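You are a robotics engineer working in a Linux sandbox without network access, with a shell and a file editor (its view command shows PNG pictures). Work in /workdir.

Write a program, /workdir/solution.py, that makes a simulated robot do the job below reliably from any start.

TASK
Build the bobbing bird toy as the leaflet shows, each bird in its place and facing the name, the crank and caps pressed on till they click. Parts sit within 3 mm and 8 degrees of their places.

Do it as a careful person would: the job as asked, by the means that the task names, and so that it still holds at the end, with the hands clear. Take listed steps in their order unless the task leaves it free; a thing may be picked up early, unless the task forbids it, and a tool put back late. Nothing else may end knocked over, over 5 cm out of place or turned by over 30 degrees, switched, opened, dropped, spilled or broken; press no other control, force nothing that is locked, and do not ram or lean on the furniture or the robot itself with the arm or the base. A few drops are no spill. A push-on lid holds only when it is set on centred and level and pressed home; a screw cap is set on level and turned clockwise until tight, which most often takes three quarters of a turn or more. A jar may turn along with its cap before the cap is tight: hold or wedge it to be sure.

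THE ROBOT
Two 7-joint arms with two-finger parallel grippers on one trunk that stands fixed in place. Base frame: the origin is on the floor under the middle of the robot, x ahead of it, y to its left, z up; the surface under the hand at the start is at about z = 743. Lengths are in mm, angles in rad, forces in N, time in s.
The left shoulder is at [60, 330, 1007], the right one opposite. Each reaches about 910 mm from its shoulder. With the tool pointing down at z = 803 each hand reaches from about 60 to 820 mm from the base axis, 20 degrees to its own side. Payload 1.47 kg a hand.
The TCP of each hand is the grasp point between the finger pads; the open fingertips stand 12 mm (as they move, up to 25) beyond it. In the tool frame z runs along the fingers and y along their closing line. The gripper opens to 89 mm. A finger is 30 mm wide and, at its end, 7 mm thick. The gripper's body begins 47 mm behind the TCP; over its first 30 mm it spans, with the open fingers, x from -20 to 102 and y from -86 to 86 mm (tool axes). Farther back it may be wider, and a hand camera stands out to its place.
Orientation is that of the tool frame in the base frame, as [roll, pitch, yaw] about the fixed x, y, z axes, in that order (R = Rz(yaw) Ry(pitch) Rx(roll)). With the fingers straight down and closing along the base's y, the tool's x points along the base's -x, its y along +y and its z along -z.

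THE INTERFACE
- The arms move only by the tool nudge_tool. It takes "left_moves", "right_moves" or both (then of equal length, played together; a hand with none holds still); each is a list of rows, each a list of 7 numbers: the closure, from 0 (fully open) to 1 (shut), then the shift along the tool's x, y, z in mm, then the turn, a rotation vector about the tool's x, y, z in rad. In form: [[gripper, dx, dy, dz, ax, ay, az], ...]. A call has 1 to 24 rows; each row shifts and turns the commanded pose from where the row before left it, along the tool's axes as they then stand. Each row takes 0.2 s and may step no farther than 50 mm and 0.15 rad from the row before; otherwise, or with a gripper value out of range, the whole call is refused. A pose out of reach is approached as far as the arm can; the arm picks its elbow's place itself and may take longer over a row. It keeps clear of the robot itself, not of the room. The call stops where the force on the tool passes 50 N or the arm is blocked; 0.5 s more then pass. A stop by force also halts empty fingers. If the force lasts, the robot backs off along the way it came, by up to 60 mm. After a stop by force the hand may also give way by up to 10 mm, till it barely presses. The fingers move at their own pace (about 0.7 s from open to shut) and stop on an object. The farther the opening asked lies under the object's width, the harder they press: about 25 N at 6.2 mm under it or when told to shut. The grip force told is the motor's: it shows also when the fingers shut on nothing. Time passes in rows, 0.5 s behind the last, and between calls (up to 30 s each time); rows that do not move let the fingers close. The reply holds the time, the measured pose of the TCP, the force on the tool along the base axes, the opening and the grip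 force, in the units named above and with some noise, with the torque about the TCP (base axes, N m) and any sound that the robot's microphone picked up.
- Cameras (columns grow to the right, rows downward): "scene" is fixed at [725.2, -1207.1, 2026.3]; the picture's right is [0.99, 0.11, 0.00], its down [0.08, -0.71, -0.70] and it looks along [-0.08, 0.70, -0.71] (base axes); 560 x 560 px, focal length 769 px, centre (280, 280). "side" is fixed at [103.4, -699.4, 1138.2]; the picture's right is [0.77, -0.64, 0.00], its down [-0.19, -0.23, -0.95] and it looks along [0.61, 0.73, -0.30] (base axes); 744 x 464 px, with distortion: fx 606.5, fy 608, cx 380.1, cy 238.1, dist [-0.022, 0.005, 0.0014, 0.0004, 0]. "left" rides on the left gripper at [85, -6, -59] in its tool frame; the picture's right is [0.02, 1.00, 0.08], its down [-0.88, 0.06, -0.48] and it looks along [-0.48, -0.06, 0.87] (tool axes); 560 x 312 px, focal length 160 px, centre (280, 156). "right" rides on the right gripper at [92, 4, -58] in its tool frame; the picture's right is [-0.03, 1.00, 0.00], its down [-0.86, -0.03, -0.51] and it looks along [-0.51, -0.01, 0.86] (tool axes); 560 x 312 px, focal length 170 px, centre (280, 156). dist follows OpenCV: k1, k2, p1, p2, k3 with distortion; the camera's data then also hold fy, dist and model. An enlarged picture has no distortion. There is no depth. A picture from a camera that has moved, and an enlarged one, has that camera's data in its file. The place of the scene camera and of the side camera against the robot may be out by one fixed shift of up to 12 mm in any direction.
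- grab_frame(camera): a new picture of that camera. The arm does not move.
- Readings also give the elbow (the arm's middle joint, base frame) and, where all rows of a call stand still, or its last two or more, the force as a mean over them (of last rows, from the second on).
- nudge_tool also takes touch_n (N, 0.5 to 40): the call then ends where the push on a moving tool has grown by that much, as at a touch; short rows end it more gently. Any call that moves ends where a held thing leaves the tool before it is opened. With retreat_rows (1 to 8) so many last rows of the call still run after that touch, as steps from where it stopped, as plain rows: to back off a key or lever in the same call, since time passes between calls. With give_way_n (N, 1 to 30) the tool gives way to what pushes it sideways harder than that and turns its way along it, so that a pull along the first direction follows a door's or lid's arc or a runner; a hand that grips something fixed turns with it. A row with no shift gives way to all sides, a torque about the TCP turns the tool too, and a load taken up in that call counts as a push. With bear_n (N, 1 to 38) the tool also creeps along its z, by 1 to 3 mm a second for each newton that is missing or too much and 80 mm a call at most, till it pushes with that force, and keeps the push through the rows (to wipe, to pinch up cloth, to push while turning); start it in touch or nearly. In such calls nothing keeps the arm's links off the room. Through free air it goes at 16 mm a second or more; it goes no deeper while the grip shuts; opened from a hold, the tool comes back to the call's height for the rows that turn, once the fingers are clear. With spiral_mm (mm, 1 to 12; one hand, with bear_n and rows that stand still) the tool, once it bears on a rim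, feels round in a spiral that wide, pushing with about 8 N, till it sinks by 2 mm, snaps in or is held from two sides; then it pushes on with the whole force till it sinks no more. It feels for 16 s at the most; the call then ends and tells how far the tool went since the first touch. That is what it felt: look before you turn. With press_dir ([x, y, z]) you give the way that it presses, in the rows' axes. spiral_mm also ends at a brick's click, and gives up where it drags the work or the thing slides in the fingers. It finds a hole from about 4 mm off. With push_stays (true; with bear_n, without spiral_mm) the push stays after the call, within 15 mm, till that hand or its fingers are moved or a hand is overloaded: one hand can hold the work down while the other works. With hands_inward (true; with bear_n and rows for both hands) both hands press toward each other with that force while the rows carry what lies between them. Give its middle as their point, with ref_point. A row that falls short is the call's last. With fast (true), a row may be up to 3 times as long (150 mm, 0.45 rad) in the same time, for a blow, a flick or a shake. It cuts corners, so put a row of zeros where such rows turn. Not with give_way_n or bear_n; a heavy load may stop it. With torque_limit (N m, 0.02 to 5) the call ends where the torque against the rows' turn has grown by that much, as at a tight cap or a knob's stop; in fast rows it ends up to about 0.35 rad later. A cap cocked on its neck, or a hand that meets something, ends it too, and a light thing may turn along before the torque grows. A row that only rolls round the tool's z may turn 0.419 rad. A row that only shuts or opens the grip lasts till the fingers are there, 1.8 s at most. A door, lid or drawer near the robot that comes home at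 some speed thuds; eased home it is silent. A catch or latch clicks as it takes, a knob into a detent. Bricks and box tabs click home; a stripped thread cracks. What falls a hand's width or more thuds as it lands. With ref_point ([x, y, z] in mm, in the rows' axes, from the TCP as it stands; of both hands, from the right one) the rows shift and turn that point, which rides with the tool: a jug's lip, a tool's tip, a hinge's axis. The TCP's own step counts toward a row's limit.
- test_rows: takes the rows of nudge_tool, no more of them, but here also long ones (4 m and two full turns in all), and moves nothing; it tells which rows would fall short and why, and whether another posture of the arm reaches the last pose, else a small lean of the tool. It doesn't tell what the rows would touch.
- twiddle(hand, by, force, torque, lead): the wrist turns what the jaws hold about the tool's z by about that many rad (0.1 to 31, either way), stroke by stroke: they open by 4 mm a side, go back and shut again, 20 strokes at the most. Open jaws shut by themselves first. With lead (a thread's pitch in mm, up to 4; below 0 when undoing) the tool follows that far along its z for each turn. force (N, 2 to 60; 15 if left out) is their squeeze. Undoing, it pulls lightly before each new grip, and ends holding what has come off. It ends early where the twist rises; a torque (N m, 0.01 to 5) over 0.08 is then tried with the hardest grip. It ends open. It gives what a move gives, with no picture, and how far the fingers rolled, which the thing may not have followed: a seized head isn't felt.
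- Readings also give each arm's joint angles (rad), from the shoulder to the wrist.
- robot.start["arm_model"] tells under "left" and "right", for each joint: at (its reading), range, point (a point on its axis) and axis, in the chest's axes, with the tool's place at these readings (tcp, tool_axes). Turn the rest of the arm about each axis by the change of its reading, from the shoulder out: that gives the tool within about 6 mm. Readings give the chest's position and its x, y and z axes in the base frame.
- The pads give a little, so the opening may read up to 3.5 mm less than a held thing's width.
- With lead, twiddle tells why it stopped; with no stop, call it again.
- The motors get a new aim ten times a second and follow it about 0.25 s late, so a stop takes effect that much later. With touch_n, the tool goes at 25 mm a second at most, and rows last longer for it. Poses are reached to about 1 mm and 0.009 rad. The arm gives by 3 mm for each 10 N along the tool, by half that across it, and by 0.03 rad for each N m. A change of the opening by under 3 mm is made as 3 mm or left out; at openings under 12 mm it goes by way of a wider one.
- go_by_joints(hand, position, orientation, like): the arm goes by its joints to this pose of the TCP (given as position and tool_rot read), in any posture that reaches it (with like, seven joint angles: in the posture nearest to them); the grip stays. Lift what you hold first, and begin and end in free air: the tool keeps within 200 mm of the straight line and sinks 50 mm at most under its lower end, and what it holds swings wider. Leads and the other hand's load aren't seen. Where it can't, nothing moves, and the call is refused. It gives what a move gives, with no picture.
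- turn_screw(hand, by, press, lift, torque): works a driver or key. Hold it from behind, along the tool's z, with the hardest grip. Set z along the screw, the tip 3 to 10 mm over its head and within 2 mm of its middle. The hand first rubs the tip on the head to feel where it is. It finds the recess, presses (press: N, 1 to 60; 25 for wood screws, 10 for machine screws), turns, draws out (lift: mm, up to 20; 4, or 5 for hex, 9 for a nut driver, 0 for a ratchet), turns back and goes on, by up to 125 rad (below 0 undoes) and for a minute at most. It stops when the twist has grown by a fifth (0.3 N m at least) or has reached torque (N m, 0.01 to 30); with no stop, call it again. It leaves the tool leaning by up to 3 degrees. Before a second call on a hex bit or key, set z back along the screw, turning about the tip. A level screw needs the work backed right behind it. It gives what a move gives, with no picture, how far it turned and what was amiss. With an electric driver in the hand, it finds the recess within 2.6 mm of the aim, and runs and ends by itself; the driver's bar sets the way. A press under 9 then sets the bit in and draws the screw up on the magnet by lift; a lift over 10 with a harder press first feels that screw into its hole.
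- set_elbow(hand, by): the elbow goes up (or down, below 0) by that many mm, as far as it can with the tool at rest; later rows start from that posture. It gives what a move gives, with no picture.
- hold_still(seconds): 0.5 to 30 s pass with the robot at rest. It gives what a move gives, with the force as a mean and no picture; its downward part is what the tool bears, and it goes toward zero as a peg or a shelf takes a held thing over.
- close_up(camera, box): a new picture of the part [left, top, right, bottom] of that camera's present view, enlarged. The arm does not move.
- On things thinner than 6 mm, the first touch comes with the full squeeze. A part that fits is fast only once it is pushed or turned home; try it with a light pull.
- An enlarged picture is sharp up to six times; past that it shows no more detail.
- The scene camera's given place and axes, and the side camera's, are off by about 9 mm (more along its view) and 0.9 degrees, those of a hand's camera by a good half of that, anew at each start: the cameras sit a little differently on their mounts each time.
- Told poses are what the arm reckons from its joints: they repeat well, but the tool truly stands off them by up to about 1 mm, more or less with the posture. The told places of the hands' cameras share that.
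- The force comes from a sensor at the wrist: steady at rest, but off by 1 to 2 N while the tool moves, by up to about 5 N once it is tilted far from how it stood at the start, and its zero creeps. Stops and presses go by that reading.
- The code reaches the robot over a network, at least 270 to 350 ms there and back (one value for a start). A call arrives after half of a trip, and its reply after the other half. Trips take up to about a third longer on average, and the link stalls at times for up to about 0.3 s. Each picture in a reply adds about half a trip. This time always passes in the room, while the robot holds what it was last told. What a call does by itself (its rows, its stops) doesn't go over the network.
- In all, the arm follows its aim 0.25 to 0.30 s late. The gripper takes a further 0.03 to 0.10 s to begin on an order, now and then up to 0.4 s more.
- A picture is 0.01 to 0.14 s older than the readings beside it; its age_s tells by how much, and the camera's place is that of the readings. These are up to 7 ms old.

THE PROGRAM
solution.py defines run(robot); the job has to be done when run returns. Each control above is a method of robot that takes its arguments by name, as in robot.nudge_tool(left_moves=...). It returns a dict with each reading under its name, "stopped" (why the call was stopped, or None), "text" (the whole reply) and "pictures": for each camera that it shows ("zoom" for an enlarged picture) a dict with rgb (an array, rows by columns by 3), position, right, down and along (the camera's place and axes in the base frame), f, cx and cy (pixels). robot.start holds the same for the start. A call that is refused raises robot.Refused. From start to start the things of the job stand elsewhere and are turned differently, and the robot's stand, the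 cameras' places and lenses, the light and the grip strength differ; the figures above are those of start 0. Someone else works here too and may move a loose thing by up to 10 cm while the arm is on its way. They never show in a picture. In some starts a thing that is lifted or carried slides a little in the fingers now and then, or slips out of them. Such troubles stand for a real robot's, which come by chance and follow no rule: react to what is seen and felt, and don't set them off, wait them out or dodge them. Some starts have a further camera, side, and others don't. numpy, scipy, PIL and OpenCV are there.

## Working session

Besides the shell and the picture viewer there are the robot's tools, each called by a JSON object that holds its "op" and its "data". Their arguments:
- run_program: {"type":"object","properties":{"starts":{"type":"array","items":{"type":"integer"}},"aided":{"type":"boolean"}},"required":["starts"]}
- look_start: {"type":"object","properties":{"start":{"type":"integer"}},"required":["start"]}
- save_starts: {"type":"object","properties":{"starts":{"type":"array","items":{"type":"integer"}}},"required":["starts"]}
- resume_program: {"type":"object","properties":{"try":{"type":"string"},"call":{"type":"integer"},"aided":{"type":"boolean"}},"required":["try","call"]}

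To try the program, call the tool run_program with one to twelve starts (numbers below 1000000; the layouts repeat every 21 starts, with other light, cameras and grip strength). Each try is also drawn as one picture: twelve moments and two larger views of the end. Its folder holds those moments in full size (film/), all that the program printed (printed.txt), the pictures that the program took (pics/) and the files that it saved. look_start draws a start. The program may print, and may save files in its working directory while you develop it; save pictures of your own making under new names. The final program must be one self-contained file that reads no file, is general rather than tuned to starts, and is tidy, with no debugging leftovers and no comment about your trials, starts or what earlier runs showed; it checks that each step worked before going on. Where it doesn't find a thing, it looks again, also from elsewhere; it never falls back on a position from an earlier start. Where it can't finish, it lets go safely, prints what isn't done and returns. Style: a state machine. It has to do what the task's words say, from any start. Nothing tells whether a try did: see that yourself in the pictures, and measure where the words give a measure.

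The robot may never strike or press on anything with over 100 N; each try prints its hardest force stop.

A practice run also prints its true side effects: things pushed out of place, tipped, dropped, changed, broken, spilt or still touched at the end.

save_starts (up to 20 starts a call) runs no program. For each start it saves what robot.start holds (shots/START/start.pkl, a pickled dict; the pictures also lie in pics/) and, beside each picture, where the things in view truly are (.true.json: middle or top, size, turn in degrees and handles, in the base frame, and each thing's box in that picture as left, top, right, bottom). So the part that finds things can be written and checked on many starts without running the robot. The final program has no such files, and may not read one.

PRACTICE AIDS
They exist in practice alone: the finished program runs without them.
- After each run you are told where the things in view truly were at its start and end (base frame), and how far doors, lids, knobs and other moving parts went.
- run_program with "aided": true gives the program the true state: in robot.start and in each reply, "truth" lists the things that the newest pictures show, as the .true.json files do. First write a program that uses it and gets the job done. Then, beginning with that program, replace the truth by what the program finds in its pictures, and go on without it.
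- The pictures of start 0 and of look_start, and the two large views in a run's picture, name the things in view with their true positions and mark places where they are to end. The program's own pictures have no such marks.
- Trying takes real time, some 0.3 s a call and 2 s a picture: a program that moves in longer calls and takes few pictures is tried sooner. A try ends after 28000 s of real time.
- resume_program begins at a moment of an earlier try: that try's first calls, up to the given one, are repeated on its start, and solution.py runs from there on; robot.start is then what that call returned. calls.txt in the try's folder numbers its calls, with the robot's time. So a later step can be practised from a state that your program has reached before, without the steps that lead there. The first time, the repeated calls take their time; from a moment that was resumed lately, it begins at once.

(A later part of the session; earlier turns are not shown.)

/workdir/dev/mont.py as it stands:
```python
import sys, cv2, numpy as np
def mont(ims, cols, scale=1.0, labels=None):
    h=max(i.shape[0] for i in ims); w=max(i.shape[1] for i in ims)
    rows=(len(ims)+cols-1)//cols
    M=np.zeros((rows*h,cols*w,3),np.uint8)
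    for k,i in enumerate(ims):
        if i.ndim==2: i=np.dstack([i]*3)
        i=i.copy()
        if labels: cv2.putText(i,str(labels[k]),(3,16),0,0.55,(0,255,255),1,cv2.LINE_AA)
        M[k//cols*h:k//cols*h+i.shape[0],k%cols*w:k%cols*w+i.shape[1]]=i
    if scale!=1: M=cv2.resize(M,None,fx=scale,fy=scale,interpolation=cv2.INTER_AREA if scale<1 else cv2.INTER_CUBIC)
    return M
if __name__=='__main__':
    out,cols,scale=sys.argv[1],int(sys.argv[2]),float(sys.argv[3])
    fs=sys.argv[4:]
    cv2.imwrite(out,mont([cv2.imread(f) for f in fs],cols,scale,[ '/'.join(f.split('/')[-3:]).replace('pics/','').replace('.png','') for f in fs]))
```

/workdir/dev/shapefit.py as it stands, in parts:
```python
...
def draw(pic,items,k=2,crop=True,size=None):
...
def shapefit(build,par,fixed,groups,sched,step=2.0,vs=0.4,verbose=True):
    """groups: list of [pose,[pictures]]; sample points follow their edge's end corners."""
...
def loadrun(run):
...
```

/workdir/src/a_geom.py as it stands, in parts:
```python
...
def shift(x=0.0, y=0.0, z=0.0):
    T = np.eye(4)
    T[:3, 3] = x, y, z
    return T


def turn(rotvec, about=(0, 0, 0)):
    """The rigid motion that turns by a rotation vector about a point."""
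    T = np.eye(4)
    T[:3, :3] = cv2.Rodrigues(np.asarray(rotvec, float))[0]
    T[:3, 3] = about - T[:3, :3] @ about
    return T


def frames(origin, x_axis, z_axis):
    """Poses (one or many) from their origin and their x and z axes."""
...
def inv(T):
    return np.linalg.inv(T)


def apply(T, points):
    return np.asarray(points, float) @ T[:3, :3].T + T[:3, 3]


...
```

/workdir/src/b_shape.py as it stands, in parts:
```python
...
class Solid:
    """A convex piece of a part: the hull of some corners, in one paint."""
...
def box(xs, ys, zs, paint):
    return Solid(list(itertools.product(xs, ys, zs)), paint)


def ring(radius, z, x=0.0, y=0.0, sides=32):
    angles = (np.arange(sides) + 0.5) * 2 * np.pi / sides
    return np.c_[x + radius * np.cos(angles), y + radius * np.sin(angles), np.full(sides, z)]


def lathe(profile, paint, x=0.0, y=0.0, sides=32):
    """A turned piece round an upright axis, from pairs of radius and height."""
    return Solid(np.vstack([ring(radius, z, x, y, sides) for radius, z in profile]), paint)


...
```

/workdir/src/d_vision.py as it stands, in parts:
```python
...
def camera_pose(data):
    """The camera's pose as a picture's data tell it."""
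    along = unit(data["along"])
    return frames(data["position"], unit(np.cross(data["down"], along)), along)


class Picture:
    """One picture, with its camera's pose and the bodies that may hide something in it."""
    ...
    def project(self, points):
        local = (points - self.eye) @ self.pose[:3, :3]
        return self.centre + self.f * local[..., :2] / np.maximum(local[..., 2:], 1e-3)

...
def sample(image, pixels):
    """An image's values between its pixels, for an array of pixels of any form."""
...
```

View /workdir/v/a.png

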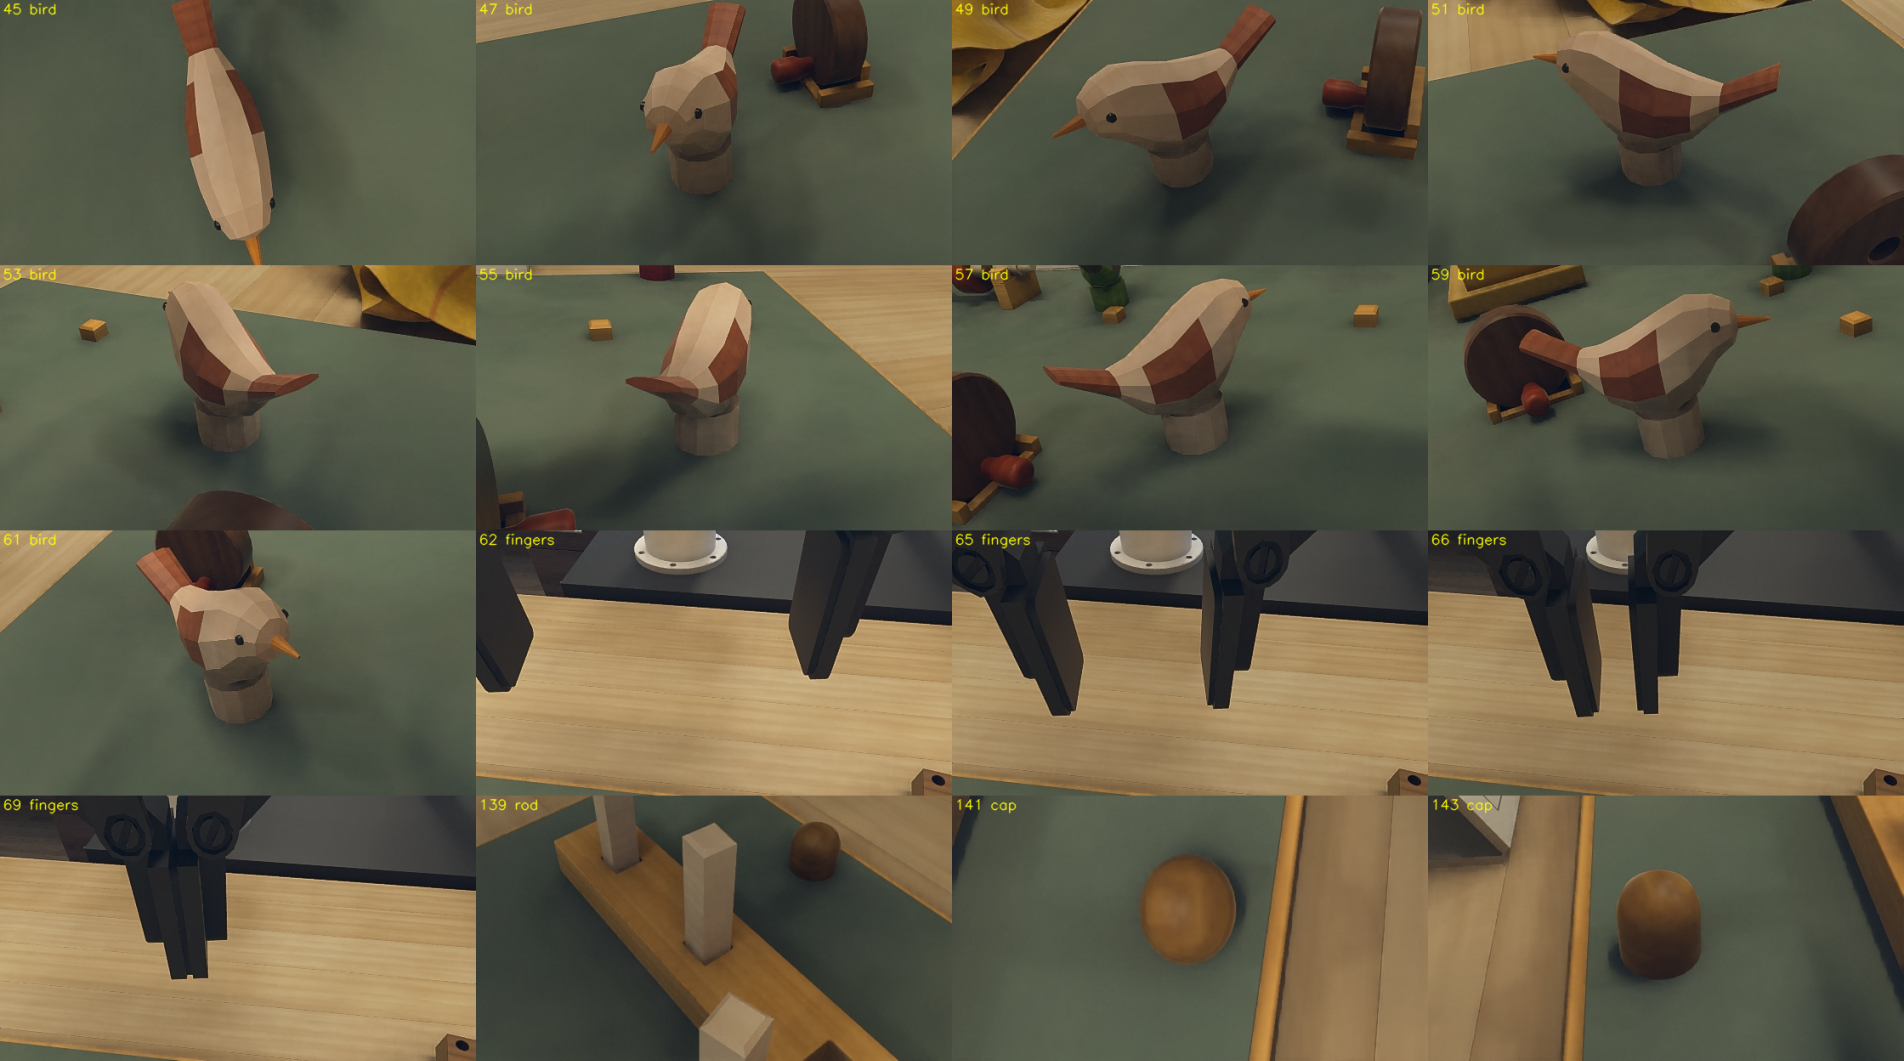

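```bash
cd /workdir && cat > dev/m_rest.py <<'E'
exec(open('/workdir/dev/shapefit.py').read())
D,pics=loadrun('/workdir/runs/006_start4')
print([(t['name'][-6:],t['size'],t['foot_top_z']) for t in D['things'] if 'size' in t])
ims=[]
def add(G,shape,sel):
    a=[(p,g[0]) for g in G for p in g[1]]
    for i in sel: ims.append(draw(a[i][0],[(shape,shift(*a[i][0].off)@a[i][1])],size=(480,330)))
def shaft(r,L,sr,sl,c,kr,ki,ko,cr,cw,cp,e,x0,y0,x1,y1,x2,y2,L0):
    so=[lathe([(r-c,-L0),(r,-L0+c),(r,L)],'pale'),lathe([(sr,L),(sr,sl-c),(sr-c,sl)],'pale')]
    so+=[lathe([(kr,s*ki),(kr,s*ko)],'dark') for s in(-1,1)]
    so+=[lathe([(cr-e,z-cw),(cr,z-cw+e),(cr,z+cw-e),(cr-e,z+cw)],'red',x,y) for z,x,y in((-cp,x0,y0),(0,x1,y1),(cp,x2,y2))]
    return so,[]
G=[[frames(np.array([692.5,-68.5,772.]),X,-Y),pics('shaft')]]
par=dict(r=6,L=96,L0=95,sr=4,sl=105,c=1,kr=9,ki=70,ko=74.5,cr=15.5,cw=7,cp=49,e=1,x0=0,y0=0,x1=0,y1=0,x2=0,y2=0)
par,shape=shapefit(shaft,par,['c','e'],G,[4,4,3,3,2,1.5,1,.7],verbose=False)
G[0][1]+=pics('frame')
par,shape=shapefit(shaft,par,['c'],G,[1.5,1,.7,.7]); add(G,shape,[0,1,2,3])
def deck(L,W,H,hp,hw,hy,px,py,pr):
    return [box((-L,L),(-W,W),(0,H),'dark')],[(ring(hw*2**.5,H,x,hy,4),Z) for x in(-hp,0,hp)]+[(ring(pr,H,x,py),Z) for x in(-px,px)]
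G=[[shift(459.5,-4.5,748)@turn(Z*np.radians(80)),pics('deck')]]
par,shape=shapefit(deck,dict(L=93,W=27,H=17.5,hp=49,hw=5.5,hy=0,px=83,py=19.5,pr=4.5),[],G,[3,3,2,1.5,1,.7,.5]); add(G,shape,[0,2,3])
def crank(r,t,e,hr,ky,r0,z1,r1,z2,z3,z4,r4):
    return [lathe([(r-e,0),(r,e),(r,t-e),(r-e,t)],'dark'),lathe([(r0,t),(r0,z1)],'red',0,ky),lathe([(r0,z1),(r1,z2),(r1,z3),(r4,z4)],'red',0,ky)],[(ring(hr,0),-Z)]
G=[[frames(np.array([534.5,-266.5,767.]),X,-Y),pics('crank')]]
par,shape=shapefit(crank,dict(r=19.5,t=12.5,e=.8,hr=4.2,ky=-12,r0=3.2,z1=16,r1=4.6,z2=20,z3=27,z4=28.8,r4=3.2),['e'],G,[3,3,2,1.5,1,.7,.5],step=1,verbose=False)
par,shape=shapefit(crank,par,[],G,[1,.7,.5,.4],step=1); add(G,shape,[0,2,4,5,6])
def rod(w,h,c,d):
    return [lathe([((w-c)*2**.5,0),(w*2**.5,d),(w*2**.5,h-d),((w-c)*2**.5,h)],'pale',sides=4)],[]
P=pics('rod')
G=[[shift(676.5,220.5,748)@turn(Z*np.radians(84)),P],[shift(677.5,171.5,748)@turn(Z*np.radians(175)),pics('rod')],[shift(648.5,128.5,748)@turn(Z*np.radians(-164)),pics('rod')]]
par,shape=shapefit(rod,dict(w=5.1,h=58.7,c=1,d=1.5),['c','d'],G,[2,1.5,1,.7,.5],step=1,verbose=False)
par,shape=shapefit(rod,par,[],G,[.7,.5,.4],step=1); add(G,shape,[2,14,23])
def cap(r,z1,r2,z2,r3,z3,r4,h):
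    return [lathe([(r,0),(r,z1),(r2,z2),(r3,z3),(r4,h)],'brown')],[]
G=[[shift(740.5,186.5,748),pics('cap')+pics('rod')],[shift(636.5,-30.5,748),pics('frame')+pics('shaft')]]
par,shape=shapefit(cap,dict(r=8.5,z1=11,r2=7.5,z2=15,r3=5.5,z3=17.5,r4=2,h=19.3),['z2','z3','r4'],G,[2,1.5,1,.7,.5,.4],step=1); add(G,shape,[2])
cv2.imwrite('/workdir/v/a.png',mont(ims,4))
# rectified bird
B=shift(571.5,-333.5,748)@turn(Z*np.radians(58)); P=pics('bird'); out=[]
for i,(o,a,b) in ((0,((-25,-45,35),Y,X)),(3,((0,-45,55),Y,-Z)),(7,((0,-45,55),Y,-Z))):
    u,v=np.meshgrid(np.arange(0,90,1/7),np.arange(0,60,1/7)); im=(sample(P[i].rgb,P[i].project(apply(B,o+u[...,None]*a+v[...,None]*b)))[:,:,::-1]**.7*255).astype(np.uint8).copy()
    im[35::70]=(255,255,0); im[:,35::70]=(255,255,0); out.append(im); print(apply(inv(B),P[i].eye))
cv2.imwrite('/workdir/v/b.png',mont(out,3))
E
time python3 dev/m_rest.py | cut -c1-400 | grep -v support
```

```text
[(' frame', [196.0, 84.0, 99.0], [747.0, 847.0]), ('mshaft', [36.0, 36.0, 200.0], [754.0, 790.0]), ('e deck', [187.0, 55.0, 18.0], [747.0, 765.0]), ('sh rod', [10.0, 10.0, 59.0], [747.0, 806.0]), ('d bird', [23.0, 74.0, 49.0], [747.0, 796.0]), ('sh rod', [10.0, 10.0, 59.0], [747.0, 806.0]), ('d bird', [23.0, 74.0, 49.0], [747.0, 796.0]), ('sh rod', [10.0, 10.0, 59.0], [747.0, 806.0]), ('d bird', [
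r=5.75, L=94.64, L0=95.64, sr=3.68, sl=103.44, kr=9.40, ki=69.81, ko=74.27, cr=15.31, cw=6.71, cp=48.85, e=0.27, x0=0.20, y0=2.88, x1=-2.60, y1=-1.37, x2=2.45, y2=-1.70
pose [692.19 -69.55 770.49] [89.89 -3.77  0.16]
L=92.44, W=27.10, H=17.12, hp=48.79, hw=5.26, hy=-0.12, px=82.83, py=19.41, pr=4.18
pose [459.39  -4.44 747.13] [-0.09 -0.01 80.01]
r=19.44, t=12.68, e=1.01, hr=4.83, ky=-12.60, r0=2.64(?), z1=12.54(?), r1=4.77, z2=19.81, z3=26.91, z4=28.11, r4=3.60
pose [ 534.34 -266.98  766.12] [89.92 -5.34  0.27]
w=4.89, h=58.35(?), c=1.16, d=1.17
pose [676.56 220.13 747.11] [-0.04  0.13 83.92]
pose [676.86 171.44 747.22] [  0.06   0.16 174.76]
pose [648.8  128.75 747.05] [   0.06    0.06 -164.08]
r=8.62, z1=11.24, r2=7.44, r3=4.66, h=19.35
pose [739.6  186.8  747.99] [ 0.03 -0.3   0.62]
pose [636.42 -30.98 746.55] [ 0.36 -0.55  0.85]
[  2.03  -7.8  180.31]
[120.8   42.2  121.16]
[-136.85  -44.04   96.69]
real	0m4.864s
user	0m7.421s
sys	0m0.287s
```

View /workdir/v/a.png

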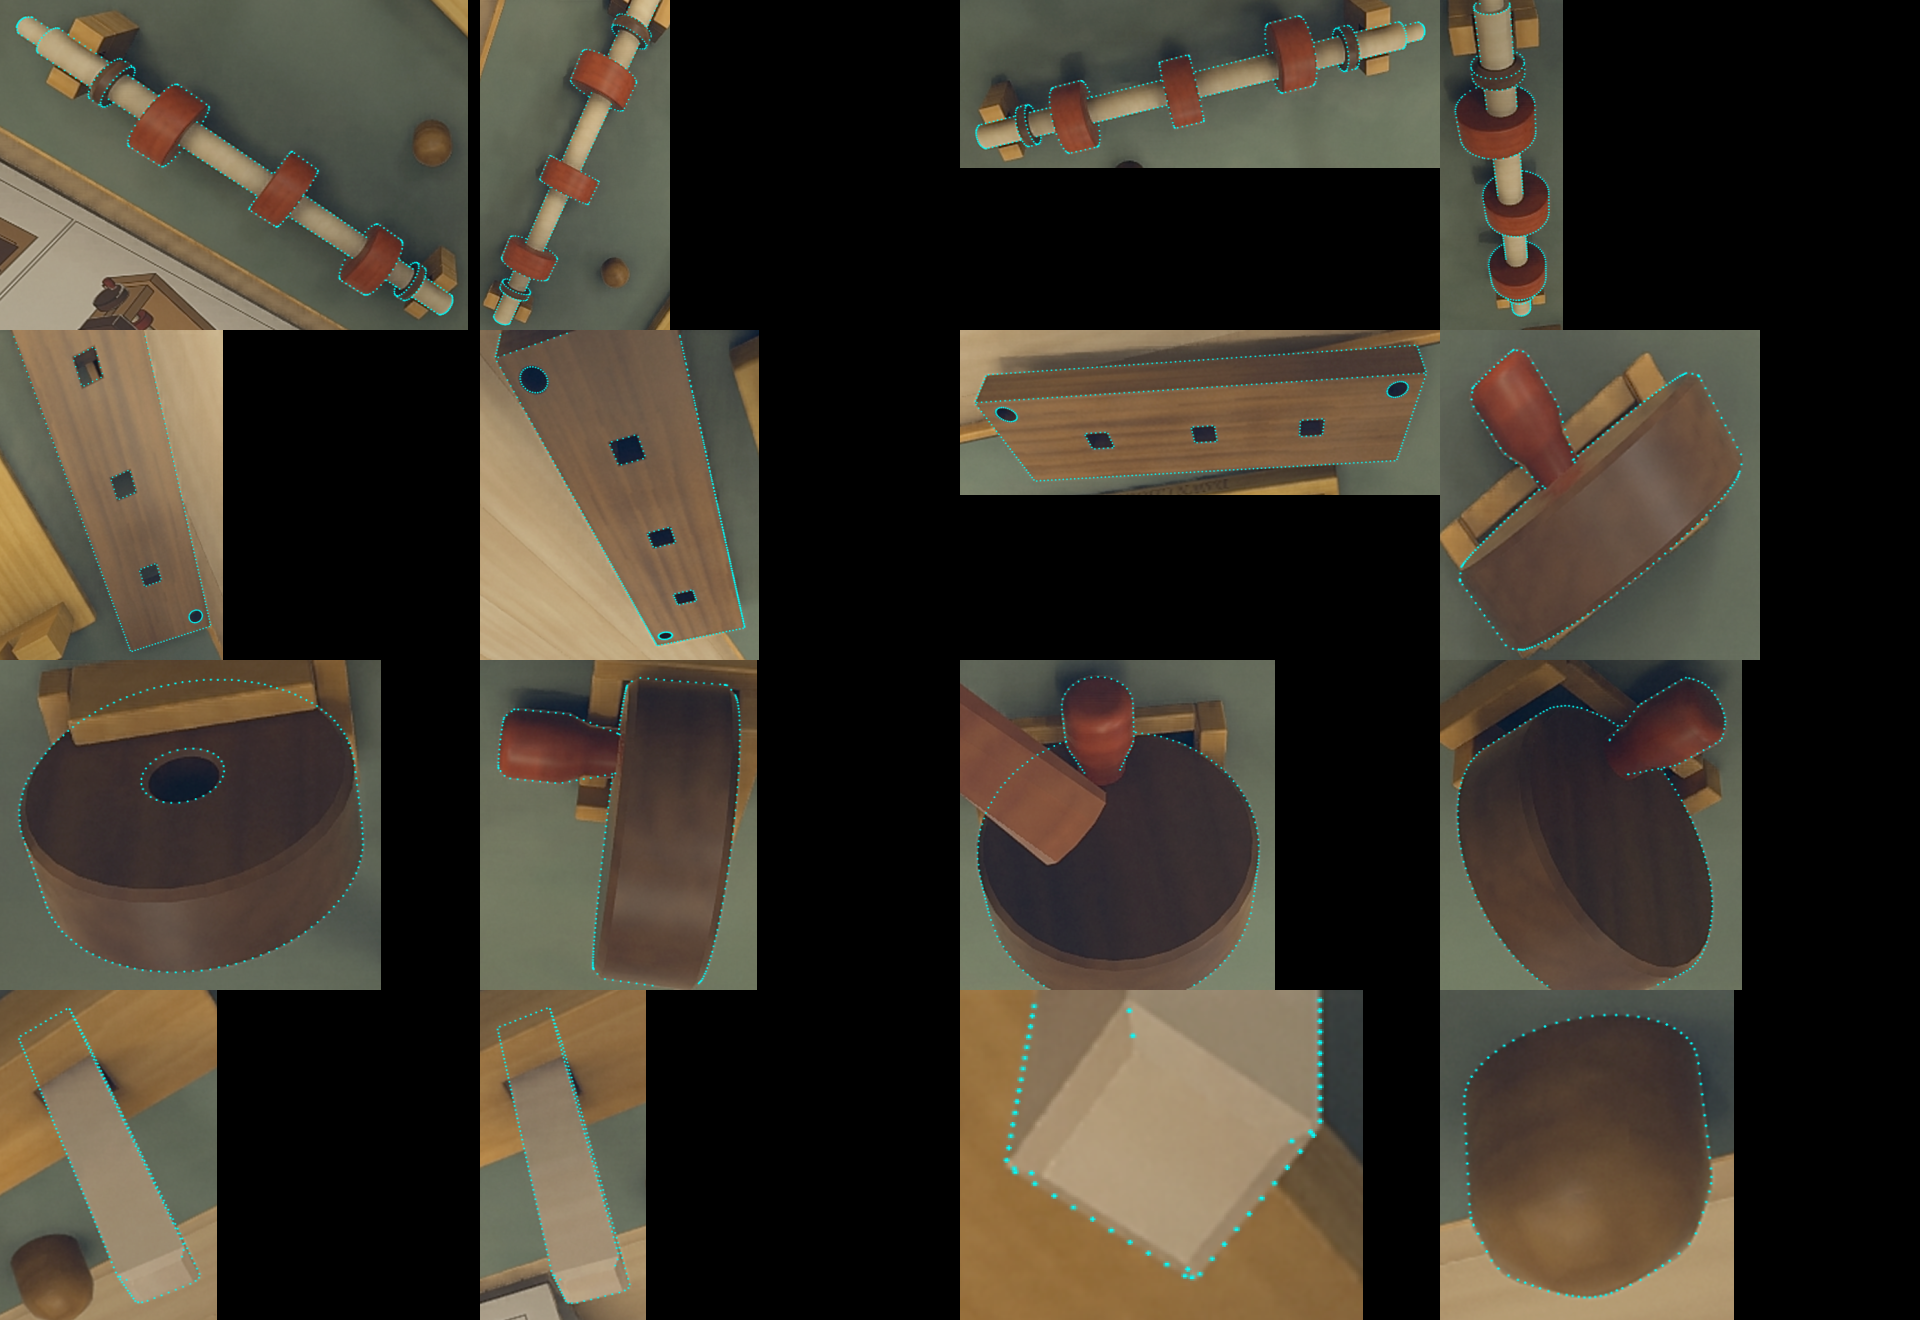

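View /workdir/v/b.png

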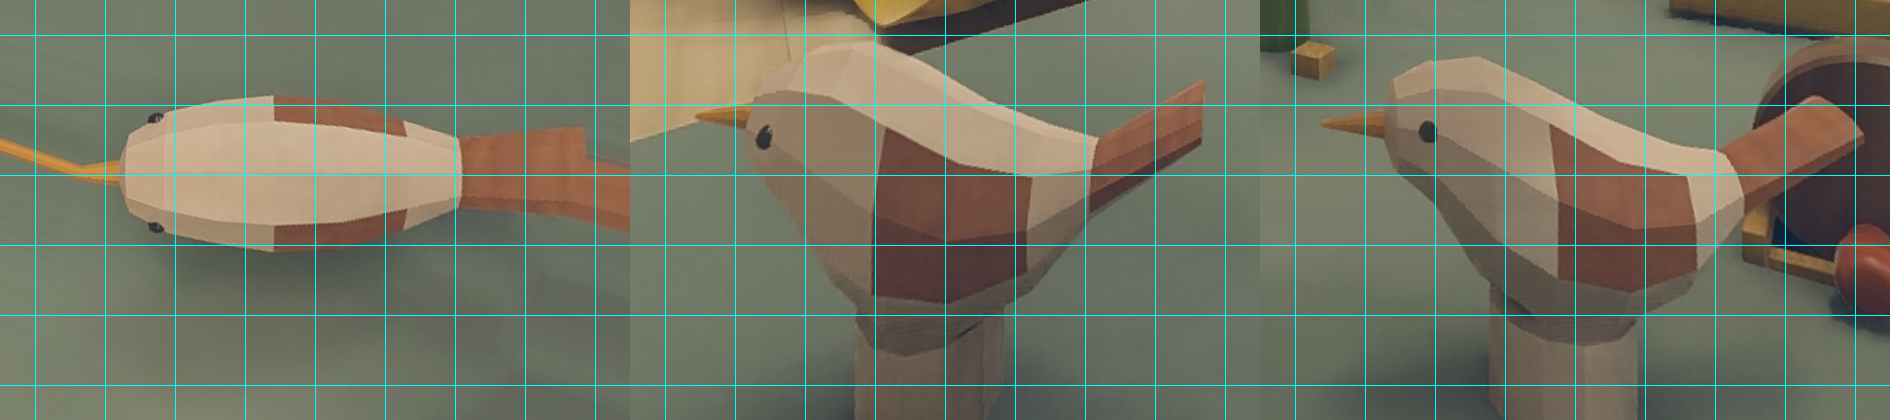

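```bash
cd /workdir && cat > dev/m_bird.py <<'E'
exec(open('/workdir/dev/shapefit.py').read())
D,pics=loadrun('/workdir/runs/006_start4')
ims=[]
def add(G,shape,sel):
    a=[(p,g[0]) for g in G for p in g[1]]
    for i in sel: ims.append(draw(a[i][0],[(shape,shift(*a[i][0].off)@a[i][1])],size=(480,330)))
def sec(y,z,a,b):
    t=np.arange(12)*np.pi/6; return np.c_[a*np.cos(t),np.full(12,y),z+b*np.sin(t)]
S=[(-36,39,.4,.4),(-27,39,2,2),(-27,39,3,3),(-24.5,39.5,6,7),(-20,39.5,7.7,9),(-15,36,9,12.5),(-6,28.5,11.3,14),(4,25,11,12),(13,26,8,8.5),(21,30,5,4),(38,39,7,1)]
par={f'{n}{i}':v for i,s in enumerate(S) for n,v in zip('yzab',s)}
par.update(r=10.6,h=13,rr=9,hh=17)
def bird(**p):
    R=[sec(*[p[f'{n}{i}'] for n in 'yzab']) for i in range(len(S))]
    return [Solid(np.r_[R[i],R[i+1]],'x') for i in range(len(S)-1) if i!=1]+[lathe([(p['r'],0),(p['r'],p['h'])],'x',sides=12),lathe([(p['rr'],p['h']),(p['rr']-1,p['hh'])],'x',sides=12)],[]
G=[[shift(571.5,-333.5,747.1)@turn(Z*np.radians(58))@shift(0,-2,0),pics('bird')]]
for i in range(len(S)): par[f'y{i}']+=2
par,shape=shapefit(bird,par,['a0','b0','hh','a2','b2','a1','b1','b10']+[f'y{i}' for i in range(1,10)],G,[2,1.5,1,.7],step=1,verbose=False)
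par,shape=shapefit(bird,par,['a0','b0','hh'],G,[1,.7,.5,.4],step=1); add(G,shape,[0,1,2,3,4,6,7,8])
# fixtures
def holder(L,W,H): return [box((-W,W),(-L,L),(0,H),'w')],[]
G=[[shift(676.7,171.4,747.1),pics('rod')]]
par,shape=shapefit(holder,dict(L=68,W=13,H=13),[],G,[4,3,2,1,.7])
def board(L,W,H): return [box((-W,W),(-L,L),(-H,0),'w')],[(np.array([[-W+3,-L+3,0],[W-3,-L+3,0],[W-3,L-3,0],[-W+3,L-3,0]]),Z)]
def mat(L,W): return [box((-W,W),(-L,L),(-.2,0),'w')],[]
G=[[shift(604,-70,747.1),[Picture(x['pic'],x['cam']) for x in D['data'] if x['tag'] in('frame','rod','deck','bird','cap')]]]
par,shape=shapefit(mat,dict(L=351,W=155),[],G,[4,3,2,1,.7],step=6)
def cradle(py,t,W,H,sw,sb):
    return [b for s in(-1,1) for b in(box((-W,W),(s*py-t,s*py+t),(0,sb),'w'),box((sw,W),(s*py-t,s*py+t),(0,H),'w'),box((-sw,-W),(s*py-t,s*py+t),(0,H),'w'))],[]
G=[[shift(692.2,-69.5,747.1),pics('shaft')+pics('frame')]]
par,shape=shapefit(cradle,dict(py=83,t=5,W=16,H=25,sw=6.5,sb=17),['sb'],G,[3,2,1,.7],step=1); add(G,shape,[0])
def tray(W,t,H): return [box((-W,W),(-t,t),(0,H),'w')],[]
G=[[shift(534.3,-273.3,747.1),pics('crank')]]
par,shape=shapefit(tray,dict(W=19,t=10,H=5),[],G,[3,2,1,.7],step=1); add(G,shape,[1,3,6])
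cv2.imwrite('/workdir/v/a.png',mont(ims,4))
# fingers
P=pics('fingers')[:4]; st=D['start']
tool=shift(*st['right_position']); tool[:3,:3]=Rotation.from_euler('xyz',st['right_tool_rot']).as_matrix()
mount=inv(tool)@camera_pose(st['pictures']['right'])@inv(camera_pose(P[0].x['pic']))@P[0].pose; print(mount)
out=[]
for p in P:
    p.pose=mount; g=p.x['gap']/2; print(g)
    for o,a,b in (((15,g-25,-20),Y,Z),((-25,g,-20),X,Z)):
        u,v=np.meshgrid(np.arange(0,50,1/8),np.arange(0,50,1/8)); im=(sample(p.rgb,p.project(o+u[...,None]*a+v[...,None]*b))[:,:,::-1]**.5*255).astype(np.uint8).copy()
        im[0::80]=(255,255,0); im[:,40::80]=(255,255,0); out.append(im)
cv2.imwrite('/workdir/v/b.png',mont(out,4))
E
time python3 dev/m_bird.py | cut -c1-700 | grep -v -e support -e '^ 0\.'
```

```text
y0=-34.09, z0=38.75, y1=-25.47(?), z1=38.75, a1=1.83, b1=1.96, y2=-25.12, z2=39.32(?), a2=2.24(?), b2=3.61(?), y3=-24.01, z3=38.65, a3=5.54, b3=6.27, y4=-18.68, z4=40.10, a4=8.12, b4=7.26, y5=-11.79, z5=35.58, a5=10.43, b5=12.82, y6=-3.98, z6=28.39, a6=11.69, b6=16.69, y7=5.87, z7=25.28, a7=11.42, b7=14.39, y8=15.44, z8=26.26, a8=8.44, b8=9.87, y9=23.26, z9=30.29, a9=5.27, b9=4.28, y10=38.75, z10=40.10, a10=6.50, b10=1.74, r=10.25, h=14.16, rr=10.30
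pose [ 573.16 -335.4   746.88] [-0.4  -0.11 58.07]
L=68.38(?), W=14.53, H=14.93
pose [676.88 176.24 747.77] [-0.14 -0.53  0.19]
L=350.76, W=155.01
pose [605.   -70.16 744.83] [-0.07  0.01  0.16]
py=85.00, t=4.80, W=14.54, H=25.00, sw=7.07
pose [692.26 -69.56 747.15] [-0.06 -0.19  0.16]
W=18.66, t=10.72, H=5.25
pose [ 536.25 -273.38  747.1 ] [-0.   -0.24  0.11]
[[ -0.07  -0.83  -0.56  97.89]
 [  1.    -0.05  -0.04 -10.42]
 [  0.01  -0.56   0.83 -58.  ]
 [  0.     0.     0.     1.  ]]
44.4
22.05
6.45
0.0
real	0m4.327s
user	0m6.627s
sys	0m0.397s
```

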